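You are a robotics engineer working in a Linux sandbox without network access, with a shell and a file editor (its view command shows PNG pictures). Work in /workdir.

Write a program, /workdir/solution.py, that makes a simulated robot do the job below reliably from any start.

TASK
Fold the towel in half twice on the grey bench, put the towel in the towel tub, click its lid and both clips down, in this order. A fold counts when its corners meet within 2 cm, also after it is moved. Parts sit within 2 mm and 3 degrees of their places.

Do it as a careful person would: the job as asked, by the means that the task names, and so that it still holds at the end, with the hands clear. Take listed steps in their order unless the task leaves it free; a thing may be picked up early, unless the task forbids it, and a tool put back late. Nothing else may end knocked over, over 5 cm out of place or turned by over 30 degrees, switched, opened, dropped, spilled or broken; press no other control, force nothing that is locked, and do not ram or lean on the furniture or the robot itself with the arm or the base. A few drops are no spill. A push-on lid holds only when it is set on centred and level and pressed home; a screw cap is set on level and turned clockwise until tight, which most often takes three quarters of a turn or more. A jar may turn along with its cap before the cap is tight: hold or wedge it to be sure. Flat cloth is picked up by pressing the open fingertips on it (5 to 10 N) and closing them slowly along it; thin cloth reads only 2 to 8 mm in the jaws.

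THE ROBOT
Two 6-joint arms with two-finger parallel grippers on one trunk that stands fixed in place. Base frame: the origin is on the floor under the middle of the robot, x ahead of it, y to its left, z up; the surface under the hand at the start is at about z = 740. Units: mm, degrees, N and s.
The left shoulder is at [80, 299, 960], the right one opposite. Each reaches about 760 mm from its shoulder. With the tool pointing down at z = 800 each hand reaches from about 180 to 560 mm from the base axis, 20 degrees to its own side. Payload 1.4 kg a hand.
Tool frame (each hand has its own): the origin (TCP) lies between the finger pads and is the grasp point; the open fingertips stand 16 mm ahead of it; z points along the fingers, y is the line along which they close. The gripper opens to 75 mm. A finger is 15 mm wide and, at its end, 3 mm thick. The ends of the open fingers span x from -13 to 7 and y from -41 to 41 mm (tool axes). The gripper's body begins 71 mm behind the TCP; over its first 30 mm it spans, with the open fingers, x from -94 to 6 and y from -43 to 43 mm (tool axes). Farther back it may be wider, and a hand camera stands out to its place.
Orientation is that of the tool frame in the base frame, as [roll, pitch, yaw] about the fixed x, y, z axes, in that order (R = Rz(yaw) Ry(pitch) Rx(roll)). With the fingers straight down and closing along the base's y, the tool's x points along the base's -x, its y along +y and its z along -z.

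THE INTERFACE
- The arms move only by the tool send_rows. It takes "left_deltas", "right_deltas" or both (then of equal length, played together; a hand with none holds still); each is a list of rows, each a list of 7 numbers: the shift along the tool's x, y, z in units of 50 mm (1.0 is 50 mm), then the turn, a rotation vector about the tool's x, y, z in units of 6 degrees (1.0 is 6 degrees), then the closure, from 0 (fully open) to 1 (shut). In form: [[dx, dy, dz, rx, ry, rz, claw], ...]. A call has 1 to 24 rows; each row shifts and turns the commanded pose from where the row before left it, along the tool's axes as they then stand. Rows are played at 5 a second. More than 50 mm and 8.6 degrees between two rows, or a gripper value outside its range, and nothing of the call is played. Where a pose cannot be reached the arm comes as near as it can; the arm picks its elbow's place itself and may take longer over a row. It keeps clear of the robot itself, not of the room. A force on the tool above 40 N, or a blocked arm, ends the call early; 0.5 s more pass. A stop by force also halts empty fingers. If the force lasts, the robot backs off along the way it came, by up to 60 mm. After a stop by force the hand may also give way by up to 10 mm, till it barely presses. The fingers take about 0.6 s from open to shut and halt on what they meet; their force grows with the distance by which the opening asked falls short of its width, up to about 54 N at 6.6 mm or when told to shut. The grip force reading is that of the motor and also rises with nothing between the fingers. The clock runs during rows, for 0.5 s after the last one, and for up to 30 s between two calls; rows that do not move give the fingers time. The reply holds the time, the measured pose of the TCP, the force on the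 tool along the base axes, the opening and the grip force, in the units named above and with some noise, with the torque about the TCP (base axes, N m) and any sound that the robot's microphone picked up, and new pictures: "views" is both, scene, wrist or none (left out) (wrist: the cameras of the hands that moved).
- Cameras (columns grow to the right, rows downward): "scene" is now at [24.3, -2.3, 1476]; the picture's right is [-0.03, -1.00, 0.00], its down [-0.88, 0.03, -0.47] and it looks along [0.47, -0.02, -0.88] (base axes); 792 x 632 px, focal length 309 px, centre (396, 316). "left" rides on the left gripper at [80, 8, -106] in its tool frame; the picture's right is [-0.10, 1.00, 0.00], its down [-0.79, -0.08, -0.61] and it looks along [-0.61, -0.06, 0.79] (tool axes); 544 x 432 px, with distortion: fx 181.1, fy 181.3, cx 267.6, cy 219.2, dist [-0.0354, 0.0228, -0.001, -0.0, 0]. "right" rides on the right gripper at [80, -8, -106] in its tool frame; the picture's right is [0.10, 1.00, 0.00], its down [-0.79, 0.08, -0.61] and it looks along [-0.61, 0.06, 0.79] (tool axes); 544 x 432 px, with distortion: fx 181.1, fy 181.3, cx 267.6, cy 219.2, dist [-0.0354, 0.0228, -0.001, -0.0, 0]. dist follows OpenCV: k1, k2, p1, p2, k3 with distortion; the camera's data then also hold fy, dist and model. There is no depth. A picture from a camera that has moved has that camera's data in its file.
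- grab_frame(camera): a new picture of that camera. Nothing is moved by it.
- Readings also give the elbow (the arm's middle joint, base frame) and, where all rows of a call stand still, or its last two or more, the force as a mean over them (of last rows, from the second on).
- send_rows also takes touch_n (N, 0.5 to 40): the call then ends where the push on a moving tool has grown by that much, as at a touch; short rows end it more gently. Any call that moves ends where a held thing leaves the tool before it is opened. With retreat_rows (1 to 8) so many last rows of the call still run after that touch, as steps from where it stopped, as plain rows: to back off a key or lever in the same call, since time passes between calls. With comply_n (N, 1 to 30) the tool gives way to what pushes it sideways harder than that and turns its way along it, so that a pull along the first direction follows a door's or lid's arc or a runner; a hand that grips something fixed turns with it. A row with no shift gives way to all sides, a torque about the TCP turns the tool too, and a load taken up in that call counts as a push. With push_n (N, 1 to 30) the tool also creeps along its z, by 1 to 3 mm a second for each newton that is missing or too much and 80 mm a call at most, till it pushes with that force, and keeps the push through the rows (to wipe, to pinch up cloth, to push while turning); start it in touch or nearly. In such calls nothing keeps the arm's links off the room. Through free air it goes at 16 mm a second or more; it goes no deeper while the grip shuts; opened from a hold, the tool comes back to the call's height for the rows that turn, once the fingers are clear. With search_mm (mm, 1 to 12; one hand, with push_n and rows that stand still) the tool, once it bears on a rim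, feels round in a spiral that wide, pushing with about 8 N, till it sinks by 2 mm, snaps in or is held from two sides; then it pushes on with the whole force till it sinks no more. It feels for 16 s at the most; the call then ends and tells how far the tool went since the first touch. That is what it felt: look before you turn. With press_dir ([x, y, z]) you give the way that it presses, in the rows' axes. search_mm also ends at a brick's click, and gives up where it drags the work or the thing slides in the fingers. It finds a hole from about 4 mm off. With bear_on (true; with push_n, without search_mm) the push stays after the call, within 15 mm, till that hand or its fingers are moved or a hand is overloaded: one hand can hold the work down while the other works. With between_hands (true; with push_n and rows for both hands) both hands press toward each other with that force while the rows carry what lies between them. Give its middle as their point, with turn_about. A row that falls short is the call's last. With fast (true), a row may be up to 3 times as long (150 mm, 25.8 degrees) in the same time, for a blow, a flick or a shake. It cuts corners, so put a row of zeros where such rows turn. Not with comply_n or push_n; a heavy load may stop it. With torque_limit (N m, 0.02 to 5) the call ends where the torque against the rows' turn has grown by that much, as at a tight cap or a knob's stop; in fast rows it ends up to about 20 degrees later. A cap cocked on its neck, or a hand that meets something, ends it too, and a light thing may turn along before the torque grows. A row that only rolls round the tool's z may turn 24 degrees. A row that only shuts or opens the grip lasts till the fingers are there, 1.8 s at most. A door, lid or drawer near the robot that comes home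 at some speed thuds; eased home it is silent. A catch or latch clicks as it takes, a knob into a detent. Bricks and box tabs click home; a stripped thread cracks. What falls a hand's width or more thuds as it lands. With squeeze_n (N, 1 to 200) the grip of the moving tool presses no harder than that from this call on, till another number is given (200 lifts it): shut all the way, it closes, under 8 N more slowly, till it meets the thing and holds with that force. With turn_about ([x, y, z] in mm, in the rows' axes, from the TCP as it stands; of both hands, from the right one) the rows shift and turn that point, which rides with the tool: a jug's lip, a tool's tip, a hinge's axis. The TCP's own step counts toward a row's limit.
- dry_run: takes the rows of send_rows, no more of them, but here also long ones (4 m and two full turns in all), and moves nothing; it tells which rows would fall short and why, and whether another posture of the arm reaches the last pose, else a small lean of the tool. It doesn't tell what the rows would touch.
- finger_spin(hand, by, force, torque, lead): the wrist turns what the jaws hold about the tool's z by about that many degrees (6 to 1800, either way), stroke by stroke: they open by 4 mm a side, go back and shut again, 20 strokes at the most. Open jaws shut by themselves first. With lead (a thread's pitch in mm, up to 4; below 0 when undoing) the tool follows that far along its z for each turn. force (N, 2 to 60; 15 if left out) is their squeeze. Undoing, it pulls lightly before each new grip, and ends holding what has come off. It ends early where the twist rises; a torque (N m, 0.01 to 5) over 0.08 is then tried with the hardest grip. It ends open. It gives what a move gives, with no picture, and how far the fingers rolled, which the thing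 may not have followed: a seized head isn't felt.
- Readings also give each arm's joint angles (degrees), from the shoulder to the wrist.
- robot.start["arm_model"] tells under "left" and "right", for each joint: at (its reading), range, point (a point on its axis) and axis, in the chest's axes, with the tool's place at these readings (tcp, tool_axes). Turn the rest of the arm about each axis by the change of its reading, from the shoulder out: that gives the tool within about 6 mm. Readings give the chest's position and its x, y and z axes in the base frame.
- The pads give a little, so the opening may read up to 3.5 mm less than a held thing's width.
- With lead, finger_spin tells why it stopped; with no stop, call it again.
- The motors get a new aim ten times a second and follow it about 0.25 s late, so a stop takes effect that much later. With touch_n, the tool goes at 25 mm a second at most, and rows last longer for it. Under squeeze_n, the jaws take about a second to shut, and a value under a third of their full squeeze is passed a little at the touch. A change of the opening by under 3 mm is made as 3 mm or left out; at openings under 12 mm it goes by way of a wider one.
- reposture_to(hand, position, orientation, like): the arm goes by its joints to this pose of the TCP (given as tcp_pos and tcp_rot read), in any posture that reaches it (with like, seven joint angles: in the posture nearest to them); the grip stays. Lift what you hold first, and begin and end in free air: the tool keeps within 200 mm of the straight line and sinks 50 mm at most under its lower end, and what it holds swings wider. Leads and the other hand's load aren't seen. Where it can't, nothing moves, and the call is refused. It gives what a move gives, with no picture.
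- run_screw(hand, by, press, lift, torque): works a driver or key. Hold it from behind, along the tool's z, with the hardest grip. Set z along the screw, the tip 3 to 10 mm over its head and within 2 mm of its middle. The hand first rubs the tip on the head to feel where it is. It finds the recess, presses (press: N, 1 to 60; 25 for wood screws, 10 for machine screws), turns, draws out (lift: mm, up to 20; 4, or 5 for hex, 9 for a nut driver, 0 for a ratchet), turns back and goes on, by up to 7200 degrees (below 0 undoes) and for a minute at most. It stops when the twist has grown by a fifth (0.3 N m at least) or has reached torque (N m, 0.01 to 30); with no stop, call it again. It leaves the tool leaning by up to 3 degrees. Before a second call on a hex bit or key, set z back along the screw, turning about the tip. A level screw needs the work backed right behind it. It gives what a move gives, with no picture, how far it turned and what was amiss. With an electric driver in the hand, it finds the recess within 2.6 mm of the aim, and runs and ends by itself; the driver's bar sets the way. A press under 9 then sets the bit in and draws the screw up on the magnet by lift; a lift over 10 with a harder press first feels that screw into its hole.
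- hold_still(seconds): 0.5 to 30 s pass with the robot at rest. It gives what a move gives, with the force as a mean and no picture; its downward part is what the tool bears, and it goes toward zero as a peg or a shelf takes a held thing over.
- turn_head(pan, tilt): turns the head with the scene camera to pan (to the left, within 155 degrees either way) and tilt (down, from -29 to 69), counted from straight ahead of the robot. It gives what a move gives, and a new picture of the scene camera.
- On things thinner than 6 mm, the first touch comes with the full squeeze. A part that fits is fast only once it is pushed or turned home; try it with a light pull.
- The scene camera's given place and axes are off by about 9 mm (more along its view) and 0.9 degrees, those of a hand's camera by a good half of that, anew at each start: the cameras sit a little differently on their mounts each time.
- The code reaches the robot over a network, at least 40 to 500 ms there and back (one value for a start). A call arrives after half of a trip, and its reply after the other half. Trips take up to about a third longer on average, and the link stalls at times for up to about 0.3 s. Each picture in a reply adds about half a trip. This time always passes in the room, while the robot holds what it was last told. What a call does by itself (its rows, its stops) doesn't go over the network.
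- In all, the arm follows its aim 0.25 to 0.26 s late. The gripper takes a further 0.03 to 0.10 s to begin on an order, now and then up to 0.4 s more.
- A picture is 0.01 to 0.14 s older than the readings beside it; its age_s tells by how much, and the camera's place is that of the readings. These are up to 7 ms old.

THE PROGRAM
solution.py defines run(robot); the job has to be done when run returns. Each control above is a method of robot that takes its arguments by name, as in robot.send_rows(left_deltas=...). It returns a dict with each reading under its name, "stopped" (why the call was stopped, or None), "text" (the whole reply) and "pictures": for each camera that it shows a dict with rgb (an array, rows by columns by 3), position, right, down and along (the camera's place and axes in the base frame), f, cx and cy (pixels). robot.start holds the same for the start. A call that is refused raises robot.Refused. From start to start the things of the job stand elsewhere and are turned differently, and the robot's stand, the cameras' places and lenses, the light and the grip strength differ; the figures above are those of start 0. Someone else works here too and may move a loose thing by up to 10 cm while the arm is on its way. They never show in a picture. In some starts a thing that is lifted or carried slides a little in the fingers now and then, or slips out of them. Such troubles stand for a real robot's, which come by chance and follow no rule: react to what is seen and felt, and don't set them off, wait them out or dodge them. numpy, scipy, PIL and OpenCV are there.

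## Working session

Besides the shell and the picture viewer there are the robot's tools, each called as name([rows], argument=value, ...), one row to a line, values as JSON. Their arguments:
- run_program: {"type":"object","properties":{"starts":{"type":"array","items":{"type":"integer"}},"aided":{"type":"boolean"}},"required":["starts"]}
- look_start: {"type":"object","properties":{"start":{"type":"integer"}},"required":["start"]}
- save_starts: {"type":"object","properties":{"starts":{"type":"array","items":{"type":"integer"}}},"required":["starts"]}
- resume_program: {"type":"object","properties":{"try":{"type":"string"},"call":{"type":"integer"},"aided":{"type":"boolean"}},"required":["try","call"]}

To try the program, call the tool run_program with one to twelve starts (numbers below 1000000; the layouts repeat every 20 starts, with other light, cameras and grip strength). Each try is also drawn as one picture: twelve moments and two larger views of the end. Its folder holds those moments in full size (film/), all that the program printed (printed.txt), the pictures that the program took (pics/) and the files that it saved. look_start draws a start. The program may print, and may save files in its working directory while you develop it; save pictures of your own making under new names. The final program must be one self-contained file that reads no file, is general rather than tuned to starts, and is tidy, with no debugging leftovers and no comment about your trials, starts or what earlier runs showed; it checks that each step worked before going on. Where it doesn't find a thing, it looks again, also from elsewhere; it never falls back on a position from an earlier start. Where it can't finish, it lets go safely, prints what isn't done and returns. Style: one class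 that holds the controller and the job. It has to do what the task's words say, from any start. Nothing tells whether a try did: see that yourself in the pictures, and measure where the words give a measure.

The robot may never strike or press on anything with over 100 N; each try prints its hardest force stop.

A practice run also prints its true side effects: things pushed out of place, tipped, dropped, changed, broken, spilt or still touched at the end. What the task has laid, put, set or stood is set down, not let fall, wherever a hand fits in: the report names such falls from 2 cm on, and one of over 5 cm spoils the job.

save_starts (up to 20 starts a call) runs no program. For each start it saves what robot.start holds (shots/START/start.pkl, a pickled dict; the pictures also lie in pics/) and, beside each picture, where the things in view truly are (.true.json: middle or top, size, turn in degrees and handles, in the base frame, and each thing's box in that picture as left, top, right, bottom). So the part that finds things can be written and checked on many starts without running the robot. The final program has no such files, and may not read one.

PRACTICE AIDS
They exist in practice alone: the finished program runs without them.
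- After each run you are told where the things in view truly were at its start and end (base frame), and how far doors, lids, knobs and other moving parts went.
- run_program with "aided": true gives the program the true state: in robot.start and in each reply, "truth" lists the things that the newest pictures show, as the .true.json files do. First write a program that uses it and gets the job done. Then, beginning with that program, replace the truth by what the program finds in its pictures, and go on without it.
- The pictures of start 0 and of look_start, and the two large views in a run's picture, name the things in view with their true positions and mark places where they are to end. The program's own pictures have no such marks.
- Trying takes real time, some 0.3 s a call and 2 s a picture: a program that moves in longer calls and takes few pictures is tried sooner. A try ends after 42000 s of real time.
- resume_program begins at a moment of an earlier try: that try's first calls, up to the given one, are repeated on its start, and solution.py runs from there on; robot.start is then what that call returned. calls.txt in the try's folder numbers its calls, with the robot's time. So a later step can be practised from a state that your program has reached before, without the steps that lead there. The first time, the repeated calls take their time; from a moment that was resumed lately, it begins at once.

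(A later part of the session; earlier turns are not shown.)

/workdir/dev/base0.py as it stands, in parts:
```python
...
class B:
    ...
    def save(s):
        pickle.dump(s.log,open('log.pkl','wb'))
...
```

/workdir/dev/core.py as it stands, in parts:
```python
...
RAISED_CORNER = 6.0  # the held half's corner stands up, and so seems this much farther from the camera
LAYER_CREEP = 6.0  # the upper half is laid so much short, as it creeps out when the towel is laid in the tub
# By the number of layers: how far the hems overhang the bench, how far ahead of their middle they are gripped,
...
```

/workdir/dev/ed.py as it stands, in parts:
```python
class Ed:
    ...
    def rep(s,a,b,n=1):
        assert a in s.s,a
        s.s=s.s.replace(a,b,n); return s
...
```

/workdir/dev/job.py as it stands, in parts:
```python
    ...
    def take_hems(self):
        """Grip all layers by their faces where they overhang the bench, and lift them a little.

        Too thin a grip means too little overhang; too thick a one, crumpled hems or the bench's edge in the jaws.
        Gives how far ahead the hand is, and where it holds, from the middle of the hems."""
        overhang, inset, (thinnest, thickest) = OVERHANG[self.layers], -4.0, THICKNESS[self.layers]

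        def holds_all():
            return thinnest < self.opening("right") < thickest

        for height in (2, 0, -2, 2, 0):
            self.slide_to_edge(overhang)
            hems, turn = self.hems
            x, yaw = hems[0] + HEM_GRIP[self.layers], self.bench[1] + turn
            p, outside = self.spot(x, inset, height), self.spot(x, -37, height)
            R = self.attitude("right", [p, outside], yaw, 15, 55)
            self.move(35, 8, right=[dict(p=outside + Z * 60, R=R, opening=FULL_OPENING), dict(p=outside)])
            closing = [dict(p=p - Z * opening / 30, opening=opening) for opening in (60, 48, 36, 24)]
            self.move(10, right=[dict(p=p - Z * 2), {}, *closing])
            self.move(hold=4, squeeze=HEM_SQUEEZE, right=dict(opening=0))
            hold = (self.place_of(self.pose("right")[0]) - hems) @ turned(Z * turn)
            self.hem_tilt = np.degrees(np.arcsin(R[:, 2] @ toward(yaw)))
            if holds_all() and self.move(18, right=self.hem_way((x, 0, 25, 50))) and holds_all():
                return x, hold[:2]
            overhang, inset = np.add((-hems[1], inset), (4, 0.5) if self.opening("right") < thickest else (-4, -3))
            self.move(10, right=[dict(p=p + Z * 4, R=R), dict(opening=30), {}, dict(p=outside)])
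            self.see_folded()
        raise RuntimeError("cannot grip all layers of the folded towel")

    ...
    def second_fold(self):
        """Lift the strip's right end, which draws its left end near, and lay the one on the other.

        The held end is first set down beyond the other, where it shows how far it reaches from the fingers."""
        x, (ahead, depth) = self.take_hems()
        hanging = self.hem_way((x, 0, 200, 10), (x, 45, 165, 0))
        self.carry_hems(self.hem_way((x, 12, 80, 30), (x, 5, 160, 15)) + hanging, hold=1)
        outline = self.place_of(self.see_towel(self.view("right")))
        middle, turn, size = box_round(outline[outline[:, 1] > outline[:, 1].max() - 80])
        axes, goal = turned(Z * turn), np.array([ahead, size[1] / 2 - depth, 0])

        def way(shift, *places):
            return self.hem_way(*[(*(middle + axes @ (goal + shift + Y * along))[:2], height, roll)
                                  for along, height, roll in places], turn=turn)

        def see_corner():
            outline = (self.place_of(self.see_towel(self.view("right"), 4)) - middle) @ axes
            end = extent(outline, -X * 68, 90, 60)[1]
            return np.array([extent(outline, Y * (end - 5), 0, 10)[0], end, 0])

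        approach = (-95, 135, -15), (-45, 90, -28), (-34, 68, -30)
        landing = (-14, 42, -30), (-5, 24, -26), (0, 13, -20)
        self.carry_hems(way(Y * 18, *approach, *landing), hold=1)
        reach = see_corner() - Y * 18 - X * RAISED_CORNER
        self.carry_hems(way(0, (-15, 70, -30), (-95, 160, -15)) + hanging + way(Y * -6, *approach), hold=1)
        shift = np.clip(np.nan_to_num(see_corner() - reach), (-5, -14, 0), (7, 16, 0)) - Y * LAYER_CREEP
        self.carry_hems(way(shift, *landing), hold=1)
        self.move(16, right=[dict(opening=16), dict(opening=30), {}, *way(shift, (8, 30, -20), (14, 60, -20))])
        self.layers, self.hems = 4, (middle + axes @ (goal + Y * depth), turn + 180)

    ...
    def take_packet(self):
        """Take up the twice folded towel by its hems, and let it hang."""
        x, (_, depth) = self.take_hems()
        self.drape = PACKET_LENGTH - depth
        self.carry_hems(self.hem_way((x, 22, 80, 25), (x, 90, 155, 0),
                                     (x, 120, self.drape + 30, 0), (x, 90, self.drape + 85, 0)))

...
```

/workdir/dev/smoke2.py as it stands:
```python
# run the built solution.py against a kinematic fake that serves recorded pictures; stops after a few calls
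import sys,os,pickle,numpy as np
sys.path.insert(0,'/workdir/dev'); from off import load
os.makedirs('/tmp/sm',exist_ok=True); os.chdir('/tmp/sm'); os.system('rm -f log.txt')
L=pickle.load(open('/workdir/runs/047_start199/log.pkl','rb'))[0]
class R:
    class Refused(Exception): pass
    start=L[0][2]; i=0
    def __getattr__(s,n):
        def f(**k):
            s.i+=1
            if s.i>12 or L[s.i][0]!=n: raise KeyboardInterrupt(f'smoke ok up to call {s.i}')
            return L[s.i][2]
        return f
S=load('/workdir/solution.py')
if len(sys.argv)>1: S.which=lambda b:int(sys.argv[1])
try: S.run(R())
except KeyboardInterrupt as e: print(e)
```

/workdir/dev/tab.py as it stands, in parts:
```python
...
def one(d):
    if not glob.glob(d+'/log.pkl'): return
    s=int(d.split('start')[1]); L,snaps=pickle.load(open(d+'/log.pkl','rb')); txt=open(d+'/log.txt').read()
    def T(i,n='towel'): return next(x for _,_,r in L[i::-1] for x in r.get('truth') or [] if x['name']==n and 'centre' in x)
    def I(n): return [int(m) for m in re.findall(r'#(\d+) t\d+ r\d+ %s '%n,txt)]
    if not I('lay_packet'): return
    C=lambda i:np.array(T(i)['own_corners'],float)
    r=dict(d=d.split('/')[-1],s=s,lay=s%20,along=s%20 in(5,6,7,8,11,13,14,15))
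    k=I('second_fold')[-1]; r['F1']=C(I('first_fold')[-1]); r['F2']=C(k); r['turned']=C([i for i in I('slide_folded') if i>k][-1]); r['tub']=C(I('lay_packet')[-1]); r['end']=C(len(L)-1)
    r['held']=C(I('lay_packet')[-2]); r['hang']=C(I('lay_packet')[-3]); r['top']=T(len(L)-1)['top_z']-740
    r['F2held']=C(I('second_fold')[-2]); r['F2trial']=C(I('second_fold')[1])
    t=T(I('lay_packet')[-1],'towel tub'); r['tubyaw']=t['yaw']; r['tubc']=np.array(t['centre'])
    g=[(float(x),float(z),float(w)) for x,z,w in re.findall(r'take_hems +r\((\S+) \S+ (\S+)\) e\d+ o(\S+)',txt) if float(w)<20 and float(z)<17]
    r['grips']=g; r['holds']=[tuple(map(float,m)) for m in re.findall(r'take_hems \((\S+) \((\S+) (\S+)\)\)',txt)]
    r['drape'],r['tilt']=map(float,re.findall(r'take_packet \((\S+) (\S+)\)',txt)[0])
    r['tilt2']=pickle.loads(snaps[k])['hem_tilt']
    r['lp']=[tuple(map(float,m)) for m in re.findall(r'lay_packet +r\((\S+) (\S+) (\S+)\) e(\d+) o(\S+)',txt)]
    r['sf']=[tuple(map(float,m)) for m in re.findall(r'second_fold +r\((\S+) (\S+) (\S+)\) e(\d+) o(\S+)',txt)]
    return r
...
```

```bash
cd /workdir/runs; ls 102_start7103 102_start7103/pics | head -90; cat 102_start7103/calls.txt | cut -c1-150 | sed -n 1,100p; cat 103_start7103/printed.txt
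```

```text
102_start7103:
calls.txt
film
film.png
pics
printed.txt
solution.py

102_start7103/pics:
000_left.json
000_left.png
000_right.json
000_right.png
000_scene.json
000_scene.png
002_scene.json
002_scene.png
005_left.json
005_left.png
006_right.json
006_right.png
013_left.json
013_left.png
014_right.json
014_right.png
017_left.json
017_left.png
018_right.json
018_right.png
021_left.json
021_left.png
022_right.json
022_right.png
031_right.json
031_right.png
040_right.json
040_right.png
043_right.json
043_right.png
047_right.json
047_right.png
053_right.json
053_right.png
060_right.json
060_right.png
061_scene.json
061_scene.png
065_left.json
065_left.png
078_left.json
078_left.png
081_scene.json
081_scene.png
083_scene.json
083_scene.png
089_scene.json
089_scene.png
091_left.json
091_left.png
093_left.json
093_left.png
096_left.json
096_left.png
097_scene.json
097_scene.png
099_left.json
099_left.png
100_scene.json
100_scene.png
105_left.json
105_left.png
106_scene.json
106_scene.png
108_left.json
108_left.png
110_left.json
110_left.png
114_left.json
114_left.png
125_right.json
125_right.png
136_left.json
136_left.png
139_left.json
139_left.png
141_left.json
141_left.png
1 4.0 s send_rows
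2 4.3 s grab_frame
3 11.3 s send_rows
4 11.6 s grab_frame
5 12.1 s grab_frame
6 17.3 s send_rows
7 22.2 s send_rows
8 24.2 s send_rows
9 28.8 s send_rows
10 29.1 s grab_frame
11 29.7 s grab_frame
12 33.0 s send_rows
13 33.4 s grab_frame
14 34.0 s grab_frame
15 39.3 s send_rows
16 39.7 s grab_frame
17 40.2 s grab_frame
18 45.3 s send_rows
19 49.6 s send_rows
20 52.8 s send_rows
21 58.2 s send_rows
22 62.5 s send_rows
23 62.9 s grab_frame
24 65.9 s send_rows
25 69.5 s send_rows
26 72.6 s send_rows
27 73.9 s send_rows
28 78.4 s send_rows
29 78.8 s grab_frame
30 83.8 s send_rows
31 84.2 s grab_frame
32 90.1 s send_rows
33 93.6 s send_rows
34 93.9 s grab_frame
35 96.4 s send_rows
36 99.0 s send_rows
37 101.7 s send_rows
38 102.0 s grab_frame
39 106.1 s send_rows
40 111.8 s send_rows
41 115.4 s send_rows
42 119.3 s send_rows
43 119.6 s grab_frame
44 120.2 s grab_frame
45 125.4 s send_rows
46 127.0 s send_rows
47 127.4 s grab_frame
48 131.2 s send_rows
49 134.1 s send_rows
50 139.3 s send_rows
51 142.4 s send_rows
52 143.7 s send_rows
53 148.1 s send_rows
54 153.8 s send_rows
55 156.7 s send_rows
56 159.4 s send_rows
57 159.7 s grab_frame
58 164.4 s send_rows
59 164.8 s grab_frame
60 167.7 s send_rows
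61 168.1 s grab_frame
62 174.1 s send_rows
63 176.1 s send_rows
64 179.6 s send_rows
65 183.6 s send_rows
66 184.0 s grab_frame
67 189.8 s send_rows
68 190.1 s grab_frame
69 193.6 s send_rows
70 194.0 s grab_frame
71 199.7 s send_rows
72 200.0 s grab_frame
73 200.6 s grab_frame
74 202.1 s send_rows
75 202.4 s grab_frame
76 203.0 s grab_frame
77 204.5 s send_rows
78 206.4 s send_rows
79 208.3 s send_rows
80 210.4 s send_rows
81 210.7 s grab_frame
82 211.3 s grab_frame
83 215.8 s send_rows
84 216.1 s grab_frame
85 219.4 s send_rows
86 219.8 s grab_frame
87 224.2 s send_rows
88 225.9 s send_rows
89 226.2 s grab_frame
90 228.3 s send_rows
91 233.8 s send_rows
92 235.4 s send_rows
93 236.9 s send_rows
94 238.5 s send_rows
95 242.4 s send_rows
96 245.9 s send_rows
97 250.7 s send_rows
98 251.1 s grab_frame
99 253.4 s send_rows
100 258.9 s send_rows
corners [[743.0, 184.0, 749.0], [737.0, 186.0, 745.0], [723.0, 176.0, 756.0], [736.0, 175.0, 751.0]] widest gap 22.6 top 763.0
```

```bash
cd /workdir/runs/102_start7103/pics; python3 -c "
from PIL import Image
ims=[Image.open(f) for f in ['031_right.png','040_right.png','043_right.png','047_right.png','053_right.png','060_right.png']]
W,H=ims[0].size
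m=Image.new('RGB',(W*3,H*2))
for i,im in enumerate(ims): m.paste(im,((i%3)*W,(i//3)*H))
m.save('/workdir/pics/z.png')"
```

```text
(no output)
```

View /workdir/pics/z.png

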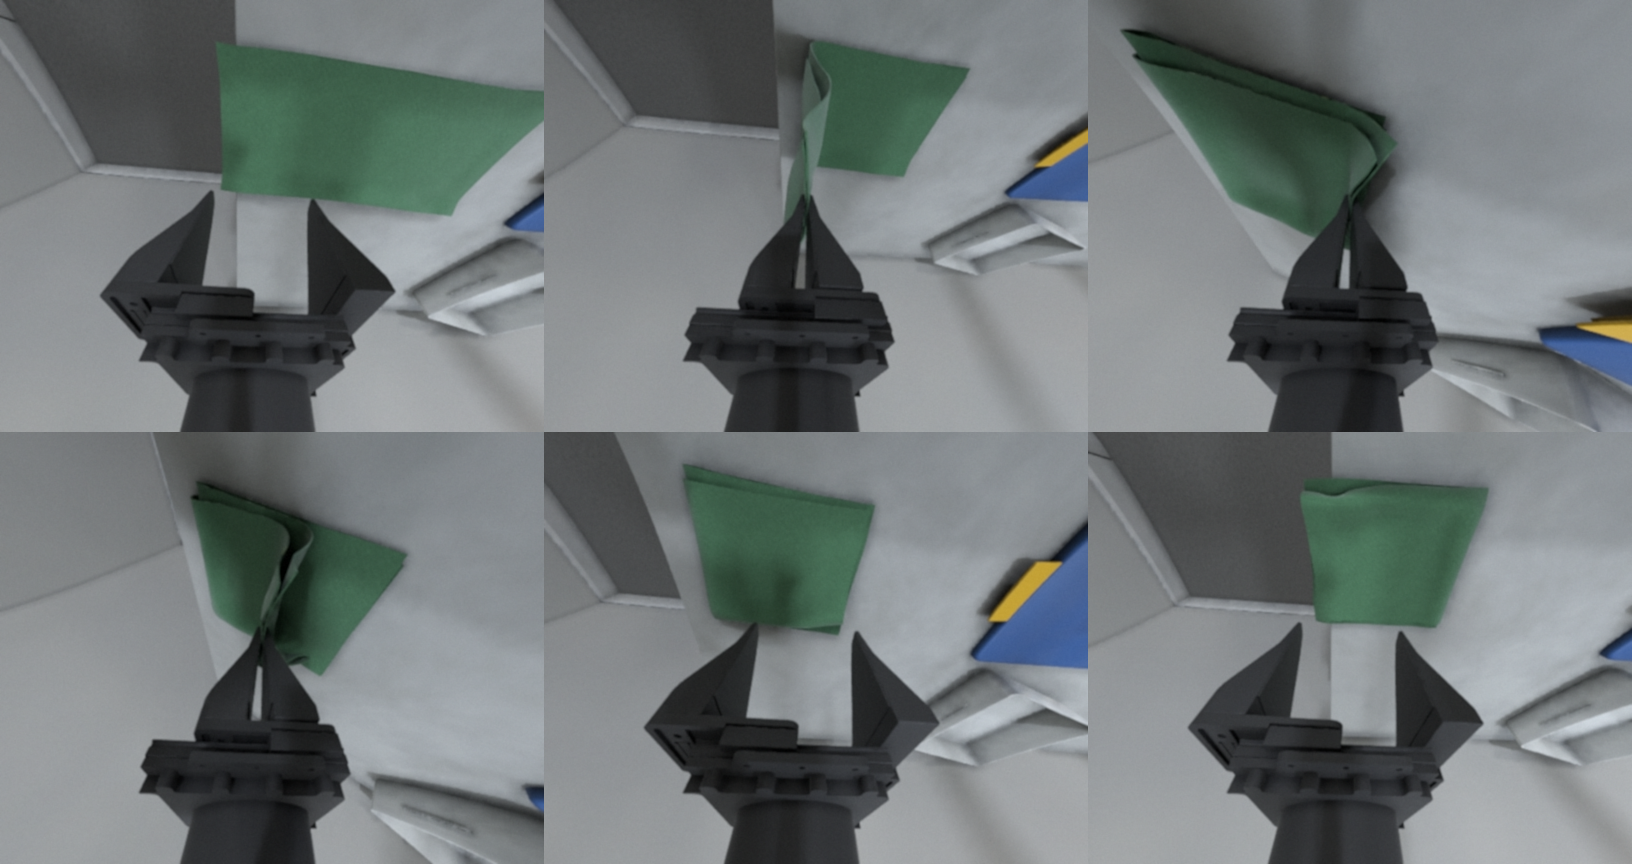

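```bash
cd /workdir/dev; cat ed.py; cat v1.py | head -60; grep -n "def box_round" -A12 core.py; grep -n "def over" -A4 core.py; grep -n "def pose" -A10 core.py
```

```text
class Ed:
    def __init__(s,f): s.f='/workdir/dev/'+f; s.s=open(s.f).read()
    def rep(s,a,b,n=1):
        assert a in s.s,a
        s.s=s.s.replace(a,b,n); return s
    def cut(s,a,b,new=''):
        i=s.s.index(a); j=s.s.index(b,i+1) if b else len(s.s); s.s=s.s[:i]+new+s.s[j:]; return s
    def save(s): open(s.f,'w').write(s.s)
def variant(b):
    Exp.EXTRA={'lay_packet':['right'],'second_fold':['right']}
    if STOP: Exp.put_lid_on=Exp.close_clips=Exp.return_tub=lambda s:0
STOP=0
212:def box_round(outline):
213-    """The middle, the turn, and the two sizes of the smallest rectangle round an outline."""
214-    turn = wrapped(cv2.minAreaRect(np.float32(outline[:, :2]))[2], 90)
215-    local = outline @ turned(Z * turn)
216-    return turned(Z * turn) @ (local.min(0) + local.max(0)) / 2, turn, np.ptp(local, axis=0)[:2]
217-
218-
219-def peak(strength, offsets, border):
220-    """The offset of each row's highest value, between samples, and that value (0 where it is no peak)."""
221-    j = strength[:, border:-border].argmax(1) + border
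222-    before, top, after = (strength[np.arange(len(j)), j + k] for k in (-1, 0, 1))
223-    shift = np.clip(0.5 * (before - after) / (before - 2 * top + after - 1e-9), -1, 1)
224-    return offsets[j] + shift * (offsets[1] - offsets[0]), top * (top >= np.maximum(before, after))
108:def over(point, height):
109-    return np.array([point[0], point[1], BENCH + height])
110-
111-
112-def rounded_rectangle(length, width, radius, per_side=24):
351:    def pose(self, hand):
352-        q = self.joints(hand)
353-        return self.forward(hand, q + self.joint_errors(hand, q, self.state))[:2]
354-
355-    # ---- Motion ----
356-
357-    def take_over(self, hand, opening, force=NO_FORCE):
358-        """Go on from where the hand is, as the robot does at the start and where a call is cut short."""
359-        p, R = self.pose(hand)
360-        aim = self.aim[hand] = dict(p=p, R=R, opening=opening, force=force)
361-        self.sent[hand] = self.order(hand, aim, self.joints(hand))[0] if force.any() else self.read_pose(hand)
```

```bash
cd /workdir/dev; python3 tab2.py | head -5; python3 tab3.py | tail -25
```

```text
F2held side [ 0.  -3.2 -1.1  4.3] [1.8 2.4 1.7 1.2] out [ 0.4 -5.1  2.6  2.1] [2.  2.1 1.7 1.2] z [ 1.4 10.4 -6.3 -5.5] [2.4 2.8 2.2 2.2]
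F2 side [ 0.3 -1.6 -2.1  3.4] [1.7 2.6 1.8 1.3] out [-0.3 -3.6  2.2  1.7] [2.1 1.8 1.9 1.3] z [ 0.2  3.8 -2.5 -1.5] [0.4 0.8 0.4 0.5]
turned side [ 0.3 -2.1 -1.6  3.4] [1.6 2.6 1.8 1.4] out [-0.1 -2.4  1.1  1.5] [1.9 2.  1.9 1.4] z [ 1.1  6.3 -6.  -1.5] [1.3 0.9 1.2 0.6]
held side [ 1.1 -3.6 -1.4  4. ] [1.8 2.8 2.6 1.7] out [ 2.9  6.3 -9.3 -0. ] [2.2 2.5 4.  2.2] z [-0.9 -5.7  6.3  0.4] [2.5 2.5 4.3 1.8]
tub side [ 0.4 -1.8 -1.7  3.1] [1.8 2.7 2.3 1.5] out [ 2.5  1.8 -3.1 -1.2] [1.8 2.  2.1 1.6] z [ 0.2 -4.2  2.6  1.4] [0.6 0.5 0.5 0.5]

 F2side -1.3±2.7 z2 0.30 zland 0.42
    ['zland'] [0.61, -9.43] rest 2.49
    ['zland', 'F2out'] [0.63, -0.18, -10.4] rest 2.43
    ['zland', 'F2out', 'z2'] [0.38, -0.36, 0.36, -9.2] rest 2.32

 creep 8.1±2.9 along 0.29 a2 0.32 F2out -0.39 erel 0.38
    ['F2out'] [-0.4, 6.56] rest 2.70
    ['F2out', 'along'] [-0.4, 1.75, 5.86] rest 2.56
    ['F2out', 'along', 'z2'] [-0.54, 1.66, 0.26, 4.28] rest 2.48

 tubout 4.2±3.2 along 0.27 z2 0.47 F2out 0.54 tuby -0.26
    ['F2out'] [0.6, 6.56] rest 2.70
    ['F2out', 'along'] [0.6, 1.75, 5.86] rest 2.56
    ['F2out', 'along', 'z2'] [0.46, 1.66, 0.26, 4.28] rest 2.48

 sidecreep -0.1±1.8 along -0.74 F2out 0.37 erel -0.29
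    ['along'] [-2.79, 1.01] rest 1.24
    ['along', 'F2out'] [-2.79, 0.24, 1.94] rest 1.03
    ['along', 'F2out', 'o4'] [-2.69, 0.27, -0.84, 6.18] rest 0.98

 gap 10.4±2.4 
    ['F2out'] [0.2, 11.21] rest 2.30
    ['F2out', 'along'] [0.2, 1.01, 10.8] rest 2.25
    ['F2out', 'along', 'puck'] [0.21, 1.2, 0.19, 6.88] rest 2.18
```

```bash
cd /workdir/dev; python3 - <<'E'
from ed import Ed
Ed('core.py').rep("LAYER_CREEP = 6.0","LAYER_CREEP = 6.5").save()
e=Ed('job.py')
e.rep("return x, hold[:2]","return x, hold")
e.rep("x, (_, depth) = self.take_hems()","x, (_, depth, _) = self.take_hems()")
e.rep("x, (ahead, depth) = self.take_hems()","x, (ahead, depth, raised) = self.take_hems()")
e.rep("""        shift = np.clip(np.nan_to_num(see_corner() - reach), (-5, -14, 0), (7, 16, 0)) - Y * LAYER_CREEP
""","""        miss = np.clip(np.nan_to_num(see_corner() - reach), (-5, -14, 0), (7, 16, 0))
        shift = miss * (0.55, 1, 0) - Y * (LAYER_CREEP + np.clip(raised, -4, 6) / 2)
""")
e.rep("""where it shows how far it reaches from the fingers.\"\"\"""","""where it shows how far it reaches from the fingers.
        Its corner stands up unevenly, so what is seen sideways counts by half; gripped higher, it reaches farther.\"\"\"""")
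e.save()
E
grep -n "take_hems" dbg.py | head; cat dbg.py | head -80
```

```text
59:wrap('take_hems',lambda s,a,r:short(r))


import pickle,time,builtins,traceback,sys
np.set_printoptions(precision=1,suppress=True,linewidth=200)
def log(*a):
    with open('log.txt','a') as f: builtins.print(*a,file=f)
def print(*a): log('PRINT',*a); builtins.print(*a)
def short(v):
    if isinstance(v,dict): return v.get('name') or '{'+' '.join(k+':'+short(x) for k,x in v.items())+'}'
    if isinstance(v,(tuple,list)): return '('+' '.join(map(short,v))+')'
    if isinstance(v,np.ndarray): return short(v.tolist()) if v.size<13 else 'arr'
    if isinstance(v,(float,np.floating)): return '%.2f'%v if abs(v)<1 else '%.1f'%v if abs(v)<30 else '%.0f'%v
    return str(v)
class Rec:
    def __init__(s,r): s.r=r; s.start=dict(r.start); s.start.setdefault('arm_model',ARM0); s.Refused=r.Refused; s.log=[('start',{},s.start)]; s.truth={}; s.note(s.start)
    def note(s,r):
        for x in r.get('truth') or []: s.truth[x['name']]=x
    def __getattr__(s,n):
        def f(**k):
            r=getattr(s.r,n)(**k); s.log.append((n,k,r)); s.note(r)
            e=[l[:150].replace('; the commanded pose is now the measured one','').replace(', approached as far as the arm can','') for l in r['text'].split('\n') if not l.startswith(('left_','right_','chest','t:','head','stops so')) and 'joints allow' not in l]
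            if any(e) and n!='grab_frame': log('   >>',len(s.log)-1,e)
            return r
        return f
class Exp(TowelPacker):
    EXTRA={}
    def __init__(s,robot):
        super().__init__(Rec(robot)); s.t0=time.time(); s.snaps={}; s.last={}
    def tell(s):
        T=s.robot.truth; o={}
        if 'towel' in T:
            c=np.array(T['towel']['own_corners']); d=lambda i,j:int(np.linalg.norm(c[i]-c[j]))
            o['tw']='d %d %d %d %d x%d c0%s c3%s top %d'%(d(0,1),d(3,2),d(0,3),d(1,2),max(d(0,2),d(1,3)),short(c[0]),short(c[3]),T['towel']['top_z'])
        if 'towel tub' in T: t=T['towel tub']; o['tub']='tub'+short(t['centre']+[t['yaw'],t['tilt']])
        if all(k in T for k in('towel tub','blue tub lid','left tub clip','right tub clip')):
            l,a,c=[T[k] for k in('blue tub lid','left tub clip','right tub clip')]; m=(np.array(a['pivot'])+c['pivot'])/2; r=m-[*t['centre'][:2],799]
            o['lid']=('lid-tub'+short([*r,wrapped(l['yaw']-t['yaw'],180),l['tilt']]) if np.linalg.norm(r)<60 else 'lid'+short([*m,l['yaw'],l['tilt']]))+' clips %.0f %.0f'%(a['now'],c['now'])
        out=[v for k,v in o.items() if s.last.get(k)!=v]; s.last=o; return ' '.join(out)
    def move(s,*a,**k):
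        r=super().move(*a,**k); f=sys._getframe(1); hs=[h for h in HANDS if h in k]
        while f.f_code.co_name in('travel','g','carry_hems'): f=f.f_back
        name=f.f_code.co_name
        for c in s.EXTRA.get(name,()): s.robot.grab_frame(camera=c)
        s.snaps[len(s.robot.log)-1]=pickle.dumps({k:v for k,v in s.__dict__.items() if k not in('robot','reply','snaps','tracing','t0','last')})
        log('#%d t%.0f r%.0f %s'%(len(s.robot.log)-1,s.reply['t'],time.time()-s.t0,name),'' if r else 'LOST',*['%s%s e%.0f o%.1f'%(h[0],short(s.pose(h)[0]-Z*740),np.linalg.norm(s.pose(h)[0]-s.aim[h]['p']),s.opening(h)) for h in hs],'|',s.tell())
        return r
def wrap(n,show):
    def g(s,*a,**k):
        r=getattr(TowelPacker,n)(s,*a,**k); log('   ',n,show(s,a,r)); return r
    setattr(Exp,n,g)
wrap('refine',lambda s,a,r:short((a[0],a[1],r))+''.join(short(s.state[s.slots[t]]) for t in a[1] if t!='towel'))
wrap('see_pinch',lambda s,a,r:short((a[0],r,s.opening(a[0]))))
wrap('see_side',lambda s,a,r:short((a[0],np.linalg.norm(r[0]-r[1]))))
wrap('find_bench_end',lambda s,a,r:short(s.bench))
wrap('see_folded',lambda s,a,r:short(s.hems))
_box=box_round
def box_round(o):
    r=_box(o); log('    box',short(r)); return r
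wrap('take_hems',lambda s,a,r:short(r))
wrap('take_packet',lambda s,a,r:short((s.drape,s.hem_tilt)))
def run(robot):
    b=Exp(robot)
    try:
        variant(b); b.run()
        if b.robot.truth: b.robot.grab_frame(camera='scene'); b.last={}; log('END',b.tell())
    except Exception as e: log(traceback.format_exc()); print('CRASH',repr(e)[:200])
    finally: b.save()
Exp.save=lambda s:pickle.dump((s.robot.log,s.snaps),open('log.pkl','wb'))
```

```bash
cd /workdir/dev; python3 - <<'E'
from ed import Ed
Ed('tab.py').rep(r"""r'take_hems \((\S+) \((\S+) (\S+)\)\)'""", r"""r'take_hems \((\S+) \(([-\d.]+) ([-\d.]+)(?: [-\d.]+)?\)\)'""").save()
E
cat core.py job.py > cur.py; awk 'length>120' cur.py; sh mk.sh v1.py; python3 smoke2.py 2>&1 | tail -5
```

```text
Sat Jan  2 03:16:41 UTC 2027
smoke ok up to call 13
```

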